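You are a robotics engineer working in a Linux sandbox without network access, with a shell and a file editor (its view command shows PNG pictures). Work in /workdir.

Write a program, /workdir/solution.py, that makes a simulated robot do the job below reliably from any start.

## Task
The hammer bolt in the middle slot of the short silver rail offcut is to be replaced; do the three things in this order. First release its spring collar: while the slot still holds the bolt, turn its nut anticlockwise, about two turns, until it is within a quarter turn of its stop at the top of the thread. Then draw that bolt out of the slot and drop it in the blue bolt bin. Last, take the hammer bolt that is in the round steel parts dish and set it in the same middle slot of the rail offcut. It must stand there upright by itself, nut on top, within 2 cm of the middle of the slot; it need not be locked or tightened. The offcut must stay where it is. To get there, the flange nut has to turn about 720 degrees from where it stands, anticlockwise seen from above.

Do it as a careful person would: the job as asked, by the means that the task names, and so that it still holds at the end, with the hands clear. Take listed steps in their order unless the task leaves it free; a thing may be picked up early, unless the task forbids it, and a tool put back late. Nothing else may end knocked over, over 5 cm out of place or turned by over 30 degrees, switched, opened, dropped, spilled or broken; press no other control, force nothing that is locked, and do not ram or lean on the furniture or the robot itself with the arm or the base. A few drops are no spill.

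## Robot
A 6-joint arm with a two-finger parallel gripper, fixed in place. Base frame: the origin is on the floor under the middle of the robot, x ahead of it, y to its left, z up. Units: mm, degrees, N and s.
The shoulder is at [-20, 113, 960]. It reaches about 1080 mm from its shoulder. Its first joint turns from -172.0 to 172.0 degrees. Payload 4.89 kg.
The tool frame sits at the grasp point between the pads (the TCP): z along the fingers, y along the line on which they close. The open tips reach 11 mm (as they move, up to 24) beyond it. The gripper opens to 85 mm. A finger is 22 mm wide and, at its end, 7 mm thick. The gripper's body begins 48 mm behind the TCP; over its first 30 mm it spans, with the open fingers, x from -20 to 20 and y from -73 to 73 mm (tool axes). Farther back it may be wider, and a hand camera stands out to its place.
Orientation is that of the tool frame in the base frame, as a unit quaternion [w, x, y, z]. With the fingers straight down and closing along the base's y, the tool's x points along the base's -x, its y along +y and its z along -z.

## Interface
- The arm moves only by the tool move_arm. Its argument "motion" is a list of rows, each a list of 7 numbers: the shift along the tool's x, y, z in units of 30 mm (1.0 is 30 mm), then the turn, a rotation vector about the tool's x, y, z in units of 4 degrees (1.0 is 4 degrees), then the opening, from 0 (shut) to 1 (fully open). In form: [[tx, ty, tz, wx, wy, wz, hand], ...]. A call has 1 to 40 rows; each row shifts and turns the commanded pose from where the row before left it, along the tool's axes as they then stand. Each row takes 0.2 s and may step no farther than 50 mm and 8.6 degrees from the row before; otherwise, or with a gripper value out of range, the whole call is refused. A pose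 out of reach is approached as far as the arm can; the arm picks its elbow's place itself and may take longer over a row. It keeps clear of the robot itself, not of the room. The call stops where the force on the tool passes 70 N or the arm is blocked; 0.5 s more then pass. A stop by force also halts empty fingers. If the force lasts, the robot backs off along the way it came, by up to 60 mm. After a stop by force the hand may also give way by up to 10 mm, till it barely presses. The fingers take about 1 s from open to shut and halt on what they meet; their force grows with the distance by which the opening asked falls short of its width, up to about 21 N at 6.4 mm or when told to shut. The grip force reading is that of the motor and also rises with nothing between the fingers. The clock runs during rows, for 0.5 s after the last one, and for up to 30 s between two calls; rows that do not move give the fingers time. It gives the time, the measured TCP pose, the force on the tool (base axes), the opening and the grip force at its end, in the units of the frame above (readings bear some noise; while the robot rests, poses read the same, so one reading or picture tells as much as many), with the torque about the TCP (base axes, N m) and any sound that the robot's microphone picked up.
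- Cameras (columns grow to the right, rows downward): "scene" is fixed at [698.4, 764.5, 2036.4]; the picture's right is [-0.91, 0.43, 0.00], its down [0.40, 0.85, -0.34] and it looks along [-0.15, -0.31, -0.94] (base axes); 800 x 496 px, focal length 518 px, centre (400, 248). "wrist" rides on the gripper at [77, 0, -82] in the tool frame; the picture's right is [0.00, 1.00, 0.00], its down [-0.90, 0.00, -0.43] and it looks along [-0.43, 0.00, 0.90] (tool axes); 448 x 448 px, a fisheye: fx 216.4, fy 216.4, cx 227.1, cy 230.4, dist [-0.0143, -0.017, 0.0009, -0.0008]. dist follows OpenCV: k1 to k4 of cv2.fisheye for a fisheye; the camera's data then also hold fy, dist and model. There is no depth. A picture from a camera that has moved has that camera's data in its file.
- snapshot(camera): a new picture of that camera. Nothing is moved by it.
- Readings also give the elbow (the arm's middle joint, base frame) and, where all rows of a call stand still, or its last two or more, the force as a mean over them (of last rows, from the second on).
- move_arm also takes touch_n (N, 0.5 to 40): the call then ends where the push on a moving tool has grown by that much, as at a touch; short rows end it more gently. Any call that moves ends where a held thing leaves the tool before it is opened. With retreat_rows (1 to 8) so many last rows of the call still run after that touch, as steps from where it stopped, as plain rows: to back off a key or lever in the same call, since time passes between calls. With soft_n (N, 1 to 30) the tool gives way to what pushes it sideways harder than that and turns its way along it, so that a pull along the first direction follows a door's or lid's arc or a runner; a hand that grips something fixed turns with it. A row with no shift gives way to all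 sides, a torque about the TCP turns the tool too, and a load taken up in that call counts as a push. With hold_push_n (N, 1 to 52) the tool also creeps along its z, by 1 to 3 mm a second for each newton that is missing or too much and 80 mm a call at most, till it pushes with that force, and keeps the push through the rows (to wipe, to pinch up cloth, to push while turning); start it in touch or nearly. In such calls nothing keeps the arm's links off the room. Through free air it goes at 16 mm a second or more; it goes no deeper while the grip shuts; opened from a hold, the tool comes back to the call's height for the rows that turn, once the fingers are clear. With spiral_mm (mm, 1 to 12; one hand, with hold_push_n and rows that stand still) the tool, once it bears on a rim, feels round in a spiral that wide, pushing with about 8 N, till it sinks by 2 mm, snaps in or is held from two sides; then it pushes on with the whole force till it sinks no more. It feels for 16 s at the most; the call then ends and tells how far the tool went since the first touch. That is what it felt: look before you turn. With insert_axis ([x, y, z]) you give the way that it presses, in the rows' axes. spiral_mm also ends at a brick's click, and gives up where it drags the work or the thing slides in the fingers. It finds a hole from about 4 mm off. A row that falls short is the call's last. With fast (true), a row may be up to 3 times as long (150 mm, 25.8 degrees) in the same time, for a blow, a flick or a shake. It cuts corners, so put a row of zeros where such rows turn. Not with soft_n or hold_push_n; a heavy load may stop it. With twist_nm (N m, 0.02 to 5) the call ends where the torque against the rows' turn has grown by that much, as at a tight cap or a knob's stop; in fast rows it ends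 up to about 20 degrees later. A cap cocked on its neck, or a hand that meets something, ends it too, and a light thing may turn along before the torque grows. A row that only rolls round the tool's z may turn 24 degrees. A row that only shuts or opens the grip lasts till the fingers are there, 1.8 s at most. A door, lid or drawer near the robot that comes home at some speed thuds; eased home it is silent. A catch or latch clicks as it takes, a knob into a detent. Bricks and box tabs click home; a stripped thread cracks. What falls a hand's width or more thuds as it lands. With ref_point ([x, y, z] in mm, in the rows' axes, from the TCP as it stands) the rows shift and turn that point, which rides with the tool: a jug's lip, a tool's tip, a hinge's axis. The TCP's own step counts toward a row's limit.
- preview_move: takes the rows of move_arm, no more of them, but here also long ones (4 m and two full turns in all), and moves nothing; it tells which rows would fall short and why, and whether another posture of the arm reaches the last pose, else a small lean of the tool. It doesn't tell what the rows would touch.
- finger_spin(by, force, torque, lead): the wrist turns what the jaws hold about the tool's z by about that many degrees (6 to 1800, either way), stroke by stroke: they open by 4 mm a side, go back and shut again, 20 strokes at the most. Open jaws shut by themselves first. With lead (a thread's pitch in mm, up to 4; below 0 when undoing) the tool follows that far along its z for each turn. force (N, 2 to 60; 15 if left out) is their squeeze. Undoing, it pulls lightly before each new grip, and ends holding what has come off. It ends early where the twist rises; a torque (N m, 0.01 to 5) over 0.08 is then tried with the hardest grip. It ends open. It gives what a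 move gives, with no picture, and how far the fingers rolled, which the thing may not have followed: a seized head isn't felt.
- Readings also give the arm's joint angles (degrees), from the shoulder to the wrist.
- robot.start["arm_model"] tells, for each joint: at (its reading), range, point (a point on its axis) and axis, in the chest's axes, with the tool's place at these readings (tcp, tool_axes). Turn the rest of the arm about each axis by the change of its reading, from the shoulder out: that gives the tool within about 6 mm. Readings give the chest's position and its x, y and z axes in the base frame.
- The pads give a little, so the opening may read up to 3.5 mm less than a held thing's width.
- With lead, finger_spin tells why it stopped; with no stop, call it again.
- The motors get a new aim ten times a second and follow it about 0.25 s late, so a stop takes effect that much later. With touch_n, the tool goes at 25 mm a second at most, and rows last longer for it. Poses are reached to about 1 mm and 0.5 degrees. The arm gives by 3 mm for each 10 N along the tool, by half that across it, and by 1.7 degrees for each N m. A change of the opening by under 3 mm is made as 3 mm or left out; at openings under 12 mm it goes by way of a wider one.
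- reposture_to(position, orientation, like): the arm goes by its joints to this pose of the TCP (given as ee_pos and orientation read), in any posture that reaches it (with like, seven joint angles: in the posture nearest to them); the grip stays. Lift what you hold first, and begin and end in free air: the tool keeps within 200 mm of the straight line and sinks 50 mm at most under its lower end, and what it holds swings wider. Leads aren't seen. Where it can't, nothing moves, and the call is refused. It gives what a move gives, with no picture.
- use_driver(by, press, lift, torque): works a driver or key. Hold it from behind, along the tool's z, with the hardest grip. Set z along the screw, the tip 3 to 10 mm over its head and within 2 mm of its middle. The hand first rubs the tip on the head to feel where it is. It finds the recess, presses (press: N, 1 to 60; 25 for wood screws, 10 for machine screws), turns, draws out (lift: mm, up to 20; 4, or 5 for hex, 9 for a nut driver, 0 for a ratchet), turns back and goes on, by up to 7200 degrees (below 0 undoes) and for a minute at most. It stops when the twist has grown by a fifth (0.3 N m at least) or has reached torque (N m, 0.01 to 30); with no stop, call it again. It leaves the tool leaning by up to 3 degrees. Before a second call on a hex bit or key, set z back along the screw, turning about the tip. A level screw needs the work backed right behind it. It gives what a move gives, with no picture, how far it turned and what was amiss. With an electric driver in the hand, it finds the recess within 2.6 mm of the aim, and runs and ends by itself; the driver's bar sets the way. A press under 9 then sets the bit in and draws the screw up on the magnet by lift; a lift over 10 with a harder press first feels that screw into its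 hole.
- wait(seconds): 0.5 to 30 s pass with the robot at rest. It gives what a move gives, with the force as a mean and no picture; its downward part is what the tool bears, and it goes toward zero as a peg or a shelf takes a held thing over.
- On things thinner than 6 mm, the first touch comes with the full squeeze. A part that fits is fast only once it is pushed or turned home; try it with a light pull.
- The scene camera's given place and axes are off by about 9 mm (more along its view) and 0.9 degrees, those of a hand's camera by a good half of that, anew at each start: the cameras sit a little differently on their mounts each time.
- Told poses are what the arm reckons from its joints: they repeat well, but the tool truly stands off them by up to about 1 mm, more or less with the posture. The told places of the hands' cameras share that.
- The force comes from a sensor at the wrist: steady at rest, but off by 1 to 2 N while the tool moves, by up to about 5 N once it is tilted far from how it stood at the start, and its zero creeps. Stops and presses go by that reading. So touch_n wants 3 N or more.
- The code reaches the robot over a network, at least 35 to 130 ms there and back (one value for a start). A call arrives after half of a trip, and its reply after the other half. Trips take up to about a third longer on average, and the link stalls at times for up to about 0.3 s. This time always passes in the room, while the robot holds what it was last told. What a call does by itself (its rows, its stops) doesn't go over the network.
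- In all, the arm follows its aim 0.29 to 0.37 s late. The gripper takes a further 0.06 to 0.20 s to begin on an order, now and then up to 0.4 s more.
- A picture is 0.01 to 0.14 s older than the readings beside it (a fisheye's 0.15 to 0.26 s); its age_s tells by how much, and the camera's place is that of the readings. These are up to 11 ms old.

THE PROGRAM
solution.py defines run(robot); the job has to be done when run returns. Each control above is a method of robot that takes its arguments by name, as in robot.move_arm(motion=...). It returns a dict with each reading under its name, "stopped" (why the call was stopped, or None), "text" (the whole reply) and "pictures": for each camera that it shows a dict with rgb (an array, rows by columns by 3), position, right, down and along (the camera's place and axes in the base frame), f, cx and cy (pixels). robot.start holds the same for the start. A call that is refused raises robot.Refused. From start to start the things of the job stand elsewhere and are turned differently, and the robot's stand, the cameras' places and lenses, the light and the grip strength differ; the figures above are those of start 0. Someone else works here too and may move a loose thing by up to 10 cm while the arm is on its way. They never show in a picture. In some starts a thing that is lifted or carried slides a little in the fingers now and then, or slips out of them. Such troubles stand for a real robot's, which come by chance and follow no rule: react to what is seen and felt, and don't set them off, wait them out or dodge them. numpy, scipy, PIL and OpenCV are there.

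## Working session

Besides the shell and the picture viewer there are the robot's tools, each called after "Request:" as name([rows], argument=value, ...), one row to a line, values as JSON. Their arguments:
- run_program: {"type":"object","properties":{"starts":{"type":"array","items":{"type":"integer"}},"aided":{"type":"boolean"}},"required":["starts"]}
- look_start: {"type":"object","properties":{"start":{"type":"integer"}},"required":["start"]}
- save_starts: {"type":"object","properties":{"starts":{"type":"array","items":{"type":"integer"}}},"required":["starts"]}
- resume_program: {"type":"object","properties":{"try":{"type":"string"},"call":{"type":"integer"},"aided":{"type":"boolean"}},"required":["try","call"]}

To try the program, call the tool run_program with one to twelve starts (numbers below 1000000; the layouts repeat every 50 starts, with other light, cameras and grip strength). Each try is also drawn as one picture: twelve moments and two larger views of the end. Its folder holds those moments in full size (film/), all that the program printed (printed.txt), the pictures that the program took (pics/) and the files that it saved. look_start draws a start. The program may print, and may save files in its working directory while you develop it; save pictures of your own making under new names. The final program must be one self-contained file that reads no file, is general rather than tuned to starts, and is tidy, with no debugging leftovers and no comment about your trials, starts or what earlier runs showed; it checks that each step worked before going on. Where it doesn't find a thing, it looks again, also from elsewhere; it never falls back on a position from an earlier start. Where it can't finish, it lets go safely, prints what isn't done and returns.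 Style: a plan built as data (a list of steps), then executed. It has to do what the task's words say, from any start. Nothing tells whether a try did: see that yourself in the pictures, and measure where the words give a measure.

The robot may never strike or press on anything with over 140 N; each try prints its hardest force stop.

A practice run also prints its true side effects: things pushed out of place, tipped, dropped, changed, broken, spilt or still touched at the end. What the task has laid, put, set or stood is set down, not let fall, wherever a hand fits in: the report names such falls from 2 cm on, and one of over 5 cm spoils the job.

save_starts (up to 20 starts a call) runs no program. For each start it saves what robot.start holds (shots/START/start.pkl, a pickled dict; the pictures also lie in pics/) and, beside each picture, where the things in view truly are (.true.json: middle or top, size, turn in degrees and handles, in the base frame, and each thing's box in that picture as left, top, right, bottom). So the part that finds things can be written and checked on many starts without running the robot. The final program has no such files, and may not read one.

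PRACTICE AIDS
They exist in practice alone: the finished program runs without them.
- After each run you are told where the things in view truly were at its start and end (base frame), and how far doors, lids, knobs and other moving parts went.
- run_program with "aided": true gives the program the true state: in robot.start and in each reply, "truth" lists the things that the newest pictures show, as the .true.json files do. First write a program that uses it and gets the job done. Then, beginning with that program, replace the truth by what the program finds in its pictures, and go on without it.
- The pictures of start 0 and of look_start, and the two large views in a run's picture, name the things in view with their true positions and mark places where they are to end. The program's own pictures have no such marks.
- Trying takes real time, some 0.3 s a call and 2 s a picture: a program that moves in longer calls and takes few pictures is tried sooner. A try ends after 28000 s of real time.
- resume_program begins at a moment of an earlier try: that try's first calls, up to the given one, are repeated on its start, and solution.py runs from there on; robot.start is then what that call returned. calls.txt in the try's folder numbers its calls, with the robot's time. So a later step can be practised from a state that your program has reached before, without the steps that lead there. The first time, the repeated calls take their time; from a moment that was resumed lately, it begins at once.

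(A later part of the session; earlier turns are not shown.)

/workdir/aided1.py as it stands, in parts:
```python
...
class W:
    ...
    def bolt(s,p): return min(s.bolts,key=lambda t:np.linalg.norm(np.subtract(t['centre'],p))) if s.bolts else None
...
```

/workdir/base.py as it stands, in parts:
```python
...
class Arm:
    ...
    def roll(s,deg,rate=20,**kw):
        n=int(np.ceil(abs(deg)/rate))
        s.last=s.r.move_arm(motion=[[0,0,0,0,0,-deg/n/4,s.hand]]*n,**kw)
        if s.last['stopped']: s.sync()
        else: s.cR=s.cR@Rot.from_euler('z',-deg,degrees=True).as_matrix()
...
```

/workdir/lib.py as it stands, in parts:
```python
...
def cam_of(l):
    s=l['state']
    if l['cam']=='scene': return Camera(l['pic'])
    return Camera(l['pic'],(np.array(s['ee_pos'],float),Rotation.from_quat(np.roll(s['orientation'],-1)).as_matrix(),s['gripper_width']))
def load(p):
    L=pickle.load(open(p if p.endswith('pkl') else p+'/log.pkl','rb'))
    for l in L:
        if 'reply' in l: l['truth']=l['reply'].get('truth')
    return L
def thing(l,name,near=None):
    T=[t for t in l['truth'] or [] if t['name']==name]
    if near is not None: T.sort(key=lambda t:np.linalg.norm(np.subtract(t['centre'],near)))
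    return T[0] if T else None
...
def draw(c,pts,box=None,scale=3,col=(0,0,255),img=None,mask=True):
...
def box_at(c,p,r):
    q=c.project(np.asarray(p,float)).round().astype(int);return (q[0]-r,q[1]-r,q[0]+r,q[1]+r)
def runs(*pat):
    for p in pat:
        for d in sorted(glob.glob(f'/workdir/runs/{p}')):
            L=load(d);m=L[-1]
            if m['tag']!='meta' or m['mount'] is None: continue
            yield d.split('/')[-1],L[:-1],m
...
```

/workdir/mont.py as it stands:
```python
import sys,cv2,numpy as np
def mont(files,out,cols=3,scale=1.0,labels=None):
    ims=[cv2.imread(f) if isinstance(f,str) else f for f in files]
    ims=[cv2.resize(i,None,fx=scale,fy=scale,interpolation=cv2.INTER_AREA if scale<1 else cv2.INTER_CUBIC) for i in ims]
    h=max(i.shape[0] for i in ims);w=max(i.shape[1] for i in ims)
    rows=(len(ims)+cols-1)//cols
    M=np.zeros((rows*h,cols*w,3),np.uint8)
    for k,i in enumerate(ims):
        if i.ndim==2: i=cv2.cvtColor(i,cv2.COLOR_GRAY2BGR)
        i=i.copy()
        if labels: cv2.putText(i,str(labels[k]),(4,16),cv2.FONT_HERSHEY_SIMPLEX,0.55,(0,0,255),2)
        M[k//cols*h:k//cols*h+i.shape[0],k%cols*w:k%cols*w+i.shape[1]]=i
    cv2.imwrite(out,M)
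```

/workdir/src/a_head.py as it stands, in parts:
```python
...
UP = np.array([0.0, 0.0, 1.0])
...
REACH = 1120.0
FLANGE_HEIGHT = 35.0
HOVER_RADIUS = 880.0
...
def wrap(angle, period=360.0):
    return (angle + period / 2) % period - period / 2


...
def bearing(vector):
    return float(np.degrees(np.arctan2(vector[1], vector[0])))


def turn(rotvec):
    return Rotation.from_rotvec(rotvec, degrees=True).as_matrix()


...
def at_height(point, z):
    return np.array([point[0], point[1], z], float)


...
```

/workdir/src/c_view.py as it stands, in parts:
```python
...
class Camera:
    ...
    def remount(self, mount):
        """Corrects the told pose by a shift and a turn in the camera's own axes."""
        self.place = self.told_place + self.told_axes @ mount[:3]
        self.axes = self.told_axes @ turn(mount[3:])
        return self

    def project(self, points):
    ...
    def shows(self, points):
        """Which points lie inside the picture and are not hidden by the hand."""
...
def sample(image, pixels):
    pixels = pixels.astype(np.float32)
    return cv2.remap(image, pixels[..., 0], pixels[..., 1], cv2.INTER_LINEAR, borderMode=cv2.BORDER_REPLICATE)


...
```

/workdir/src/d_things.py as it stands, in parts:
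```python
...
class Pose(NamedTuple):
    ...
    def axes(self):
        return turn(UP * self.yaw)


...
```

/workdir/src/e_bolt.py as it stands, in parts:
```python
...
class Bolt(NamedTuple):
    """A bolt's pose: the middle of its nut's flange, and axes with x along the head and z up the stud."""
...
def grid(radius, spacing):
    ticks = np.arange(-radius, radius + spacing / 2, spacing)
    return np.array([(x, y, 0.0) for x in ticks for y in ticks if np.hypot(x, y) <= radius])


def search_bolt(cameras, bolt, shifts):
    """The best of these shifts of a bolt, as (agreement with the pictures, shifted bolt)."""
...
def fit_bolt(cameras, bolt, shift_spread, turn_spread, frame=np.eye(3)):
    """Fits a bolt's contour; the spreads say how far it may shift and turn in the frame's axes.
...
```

View /workdir/v/m.png

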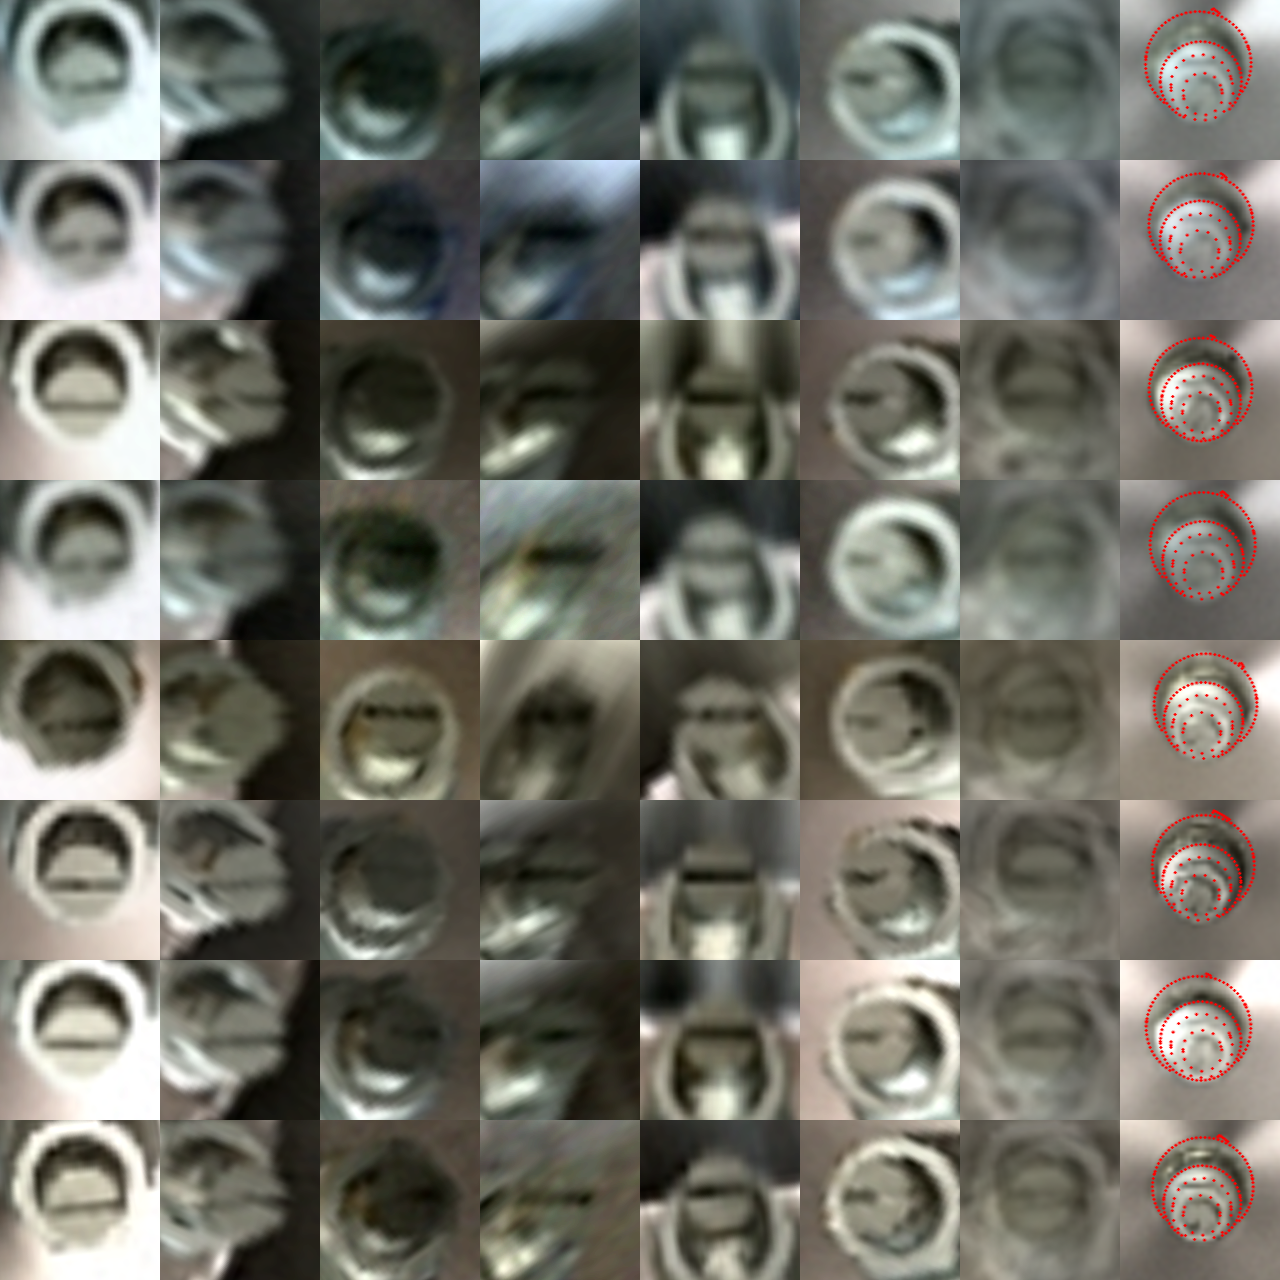

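```bash
cd /workdir && cat >> src/e_bolt.py <<'EOF'


def groove_evidence(cameras, bolt, twists):
    """How dark a line runs over the stud's top at each of these angles: it marks the head's way."""
    along, across = np.meshgrid(np.linspace(-3, 3, 13), np.linspace(-1.8, 1.8, 13))
    patch = np.stack([along, across, np.full_like(along, STUD_TOP)], -1)
    evidence = np.zeros(len(twists))
    for index, twist in enumerate(twists):
        points = bolt.foot + patch @ (bolt.axes @ turn(UP * twist)).T
        for camera in cameras:
            tones = sample(camera.tones, camera.project(points)).mean(-1)
            depth = (np.minimum(tones[:-8], tones[8:]) - tones[4:-4]) * camera.shows(points[4:-4])
            evidence[index] += np.tanh(depth / 0.1).mean(1).max() / len(cameras)
    return evidence
EOF
sed -i 's/^FLANGE_HEIGHT = 35.0$/FLANGE_HEIGHT = 35.0\nSTUD_TOP = 51.7/' src/a_head.py
cat > t15.py <<'EOF'
from lib import *
def test(name,C,sels,tr,yaw):
    o=name
    for sel in sels:
        cs=[C[i] for i in sel];q,B2=search_bolt(cs,Bolt(tr+[0.7,.6,0],np.eye(3)),grid(45,1.5));G=grid(45,1.5);q2,_=search_bolt(cs,Bolt(tr,np.eye(3)),G[np.linalg.norm(G,axis=1)>5])
        B2,sup=fit_bolt(cs,B2,[1.5,1.5,1.5],[.3,.3,.01])
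        tw=np.arange(0,180,3);ev=groove_evidence(cs,B2,tw);k=np.argmax(ev);other=ev[abs(wrap(tw-tw[k],180))>25].max()
        B3,sup=fit_bolt(cs,B2._replace(axes=turn(UP*tw[k])),[1.5,1.5,1.5],[.3,.3,3])
        o+=f" | {q:.2f}/{q2:.2f} e{np.linalg.norm((B3.flange-tr)[:2]):.1f} yaw {wrap(tw[k]-yaw,180):.0f},{wrap(bearing(B3.axes[:,0])-yaw,180):.0f} ev {ev[k]:.2f}/{other:.2f}"
    print(o)
for name,L,m in runs('013_*','014_*'):
    V=[l for l in L if l['tag'].startswith('stand')][:7];C=[cam_of(l).remount(m['mount']) for l in V]
    b=thing(V[0],'hammer bolt',V[0]['state']['ee_pos'])
    test(name[4:],C,([0,2,5],[1,3,4],[1,2,4]),at_height(b['centre'],899),b['yaw'])
M=pickle.load(open('mounts007.pkl','rb'))
for s in (0,1,2,3,5,6,8,9,10):
    V=[l for l in load(f'runs/007_start{s}') if l['tag']=='dish_cal'];C=[cam_of(l).remount(M[s][:6]) for l in V]
    b=thing(V[0],'hammer bolt',V[0]['state']['ee_pos'])
    test(str(s),C,([0,1,2,3],[0,1,2],[1,2,3]),at_height(b['centre'],899),b['yaw'])
EOF
python t15.py
```

```text
start22 | 0.42/0.21 e0.5 yaw 6,5 ev 0.24/0.03 | 0.44/0.18 e0.3 yaw 3,2 ev 0.31/-0.09 | 0.43/0.19 e0.3 yaw 0,-0 ev 0.35/-0.07
start23 | 0.48/0.21 e1.0 yaw 12,11 ev 0.13/-0.01 | 0.45/0.18 e0.6 yaw 3,0 ev 0.20/-0.07 | 0.44/0.18 e0.8 yaw 3,1 ev 0.21/-0.08
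start24 | 0.44/0.21 e0.2 yaw 9,8 ev 0.16/0.01 | 0.38/0.16 e0.2 yaw 0,0 ev 0.31/-0.04 | 0.40/0.18 e0.2 yaw 3,2 ev 0.37/-0.01
start25 | 0.46/0.25 e0.9 yaw 15,14 ev 0.01/-0.03 | 0.42/0.19 e1.0 yaw 3,2 ev 0.33/-0.12 | 0.45/0.21 e0.9 yaw 6,5 ev 0.19/-0.11
start29 | 0.46/0.19 e0.5 yaw 0,-0 ev 0.30/-0.05 | 0.43/0.20 e0.4 yaw 0,0 ev 0.39/-0.07 | 0.44/0.21 e0.5 yaw 0,1 ev 0.35/-0.09
start55 | 0.41/0.21 e1.1 yaw 3,1 ev 0.42/0.04 | 0.41/0.18 e1.1 yaw 3,2 ev 0.70/-0.11 | 0.39/0.20 e1.0 yaw 3,2 ev 0.54/-0.06
start62 | 0.40/0.21 e0.9 yaw 3,1 ev 0.51/-0.02 | 0.41/0.17 e0.7 yaw 3,1 ev 0.39/-0.05 | 0.40/0.19 e0.7 yaw 3,1 ev 0.39/-0.10
start8 | 0.45/0.21 e0.6 yaw 9,8 ev 0.55/0.07 | 0.46/0.16 e0.7 yaw 3,1 ev 0.00/-0.11 | 0.44/0.16 e0.5 yaw 6,3 ev 0.42/-0.02
0 | 0.45/0.19 e0.5 yaw 9,7 ev 0.27/-0.01 | 0.45/0.20 e0.5 yaw 3,1 ev 0.47/-0.03 | 0.47/0.20 e0.7 yaw 9,8 ev 0.30/-0.04
1 | 0.38/0.20 e0.8 yaw 3,2 ev 0.51/-0.08 | 0.39/0.18 e0.8 yaw 3,2 ev 0.66/-0.11 | 0.39/0.22 e0.9 yaw 6,3 ev 0.43/0.02
2 | 0.44/0.17 e0.3 yaw 18,17 ev -0.12/-0.21 | 0.44/0.22 e0.9 yaw 42,42 ev -0.18/-0.18 | 0.46/0.21 e0.3 yaw 15,14 ev 0.07/-0.13
3 | 0.47/0.19 e0.5 yaw 3,3 ev 0.23/-0.09 | 0.46/0.22 e0.5 yaw 3,5 ev 0.10/-0.10 | 0.49/0.20 e0.5 yaw 3,3 ev 0.22/-0.03
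5 | 0.40/0.19 e1.2 yaw 15,15 ev -0.16/-0.23 | 0.40/0.21 e1.2 yaw 84,84 ev -0.16/-0.26 | 0.41/0.22 e1.4 yaw 15,15 ev -0.00/-0.20
6 | 0.46/0.18 e0.4 yaw 0,-1 ev 0.37/-0.00 | 0.46/0.20 e0.6 yaw 0,0 ev 0.55/-0.08 | 0.48/0.18 e0.3 yaw 0,-1 ev 0.40/0.02
8 | 0.43/0.18 e0.6 yaw 0,1 ev 0.12/-0.05 | 0.42/0.19 e0.7 yaw -9,-9 ev 0.09/-0.13 | 0.45/0.21 e0.6 yaw 3,1 ev 0.26/0.10
9 | 0.44/0.21 e0.3 yaw 0,0 ev 0.54/0.02 | 0.45/0.21 e0.4 yaw -3,-1 ev 0.54/-0.03 | 0.44/0.21 e0.4 yaw 0,0 ev 0.50/0.01
10 | 0.40/0.18 e0.9 yaw 0,1 ev 0.42/-0.08 | 0.44/0.24 e1.0 yaw -3,-3 ev 0.22/-0.08 | 0.37/0.19 e0.9 yaw -6,-5 ev 0.37/0.02
```

```bash
cd /workdir && cat > t17.py <<'EOF'
from lib import *
ims=[]
def boxpts(lo,hi):
    import itertools
    C=np.array(list(itertools.product(*zip(lo,hi))),float);P=[]
    for a in C:
        for b in C:
            if (a!=b).sum()==1: P+=[a+(b-a)*t for t in np.linspace(0,.5,7)]
    return np.array(P)
for s,i in((0,12),(3,12),(6,12),(10,12),(1,-1),(9,-1)):
    l=load(f'runs/007_start{s}')[i];c=cam_of(l);st=l['state'];p=np.array(st['ee_pos']);R=Rotation.from_quat(np.roll(st['orientation'],-1)).as_matrix()
    im=draw(c,boxpts((62,-15,-97),(92,15,-67))@R.T+p,box_at(c,p-70*R[:,2],90),3.3)
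    im=draw(c,boxpts((-20,-73,-78),(20,73,-48))@R.T+p,box_at(c,p-70*R[:,2],90),3.3,(0,255,0),im)
    ims.append(im)
mont(ims,'v/m.png',3)
EOF
python t17.py
```

```text
(no output)
```

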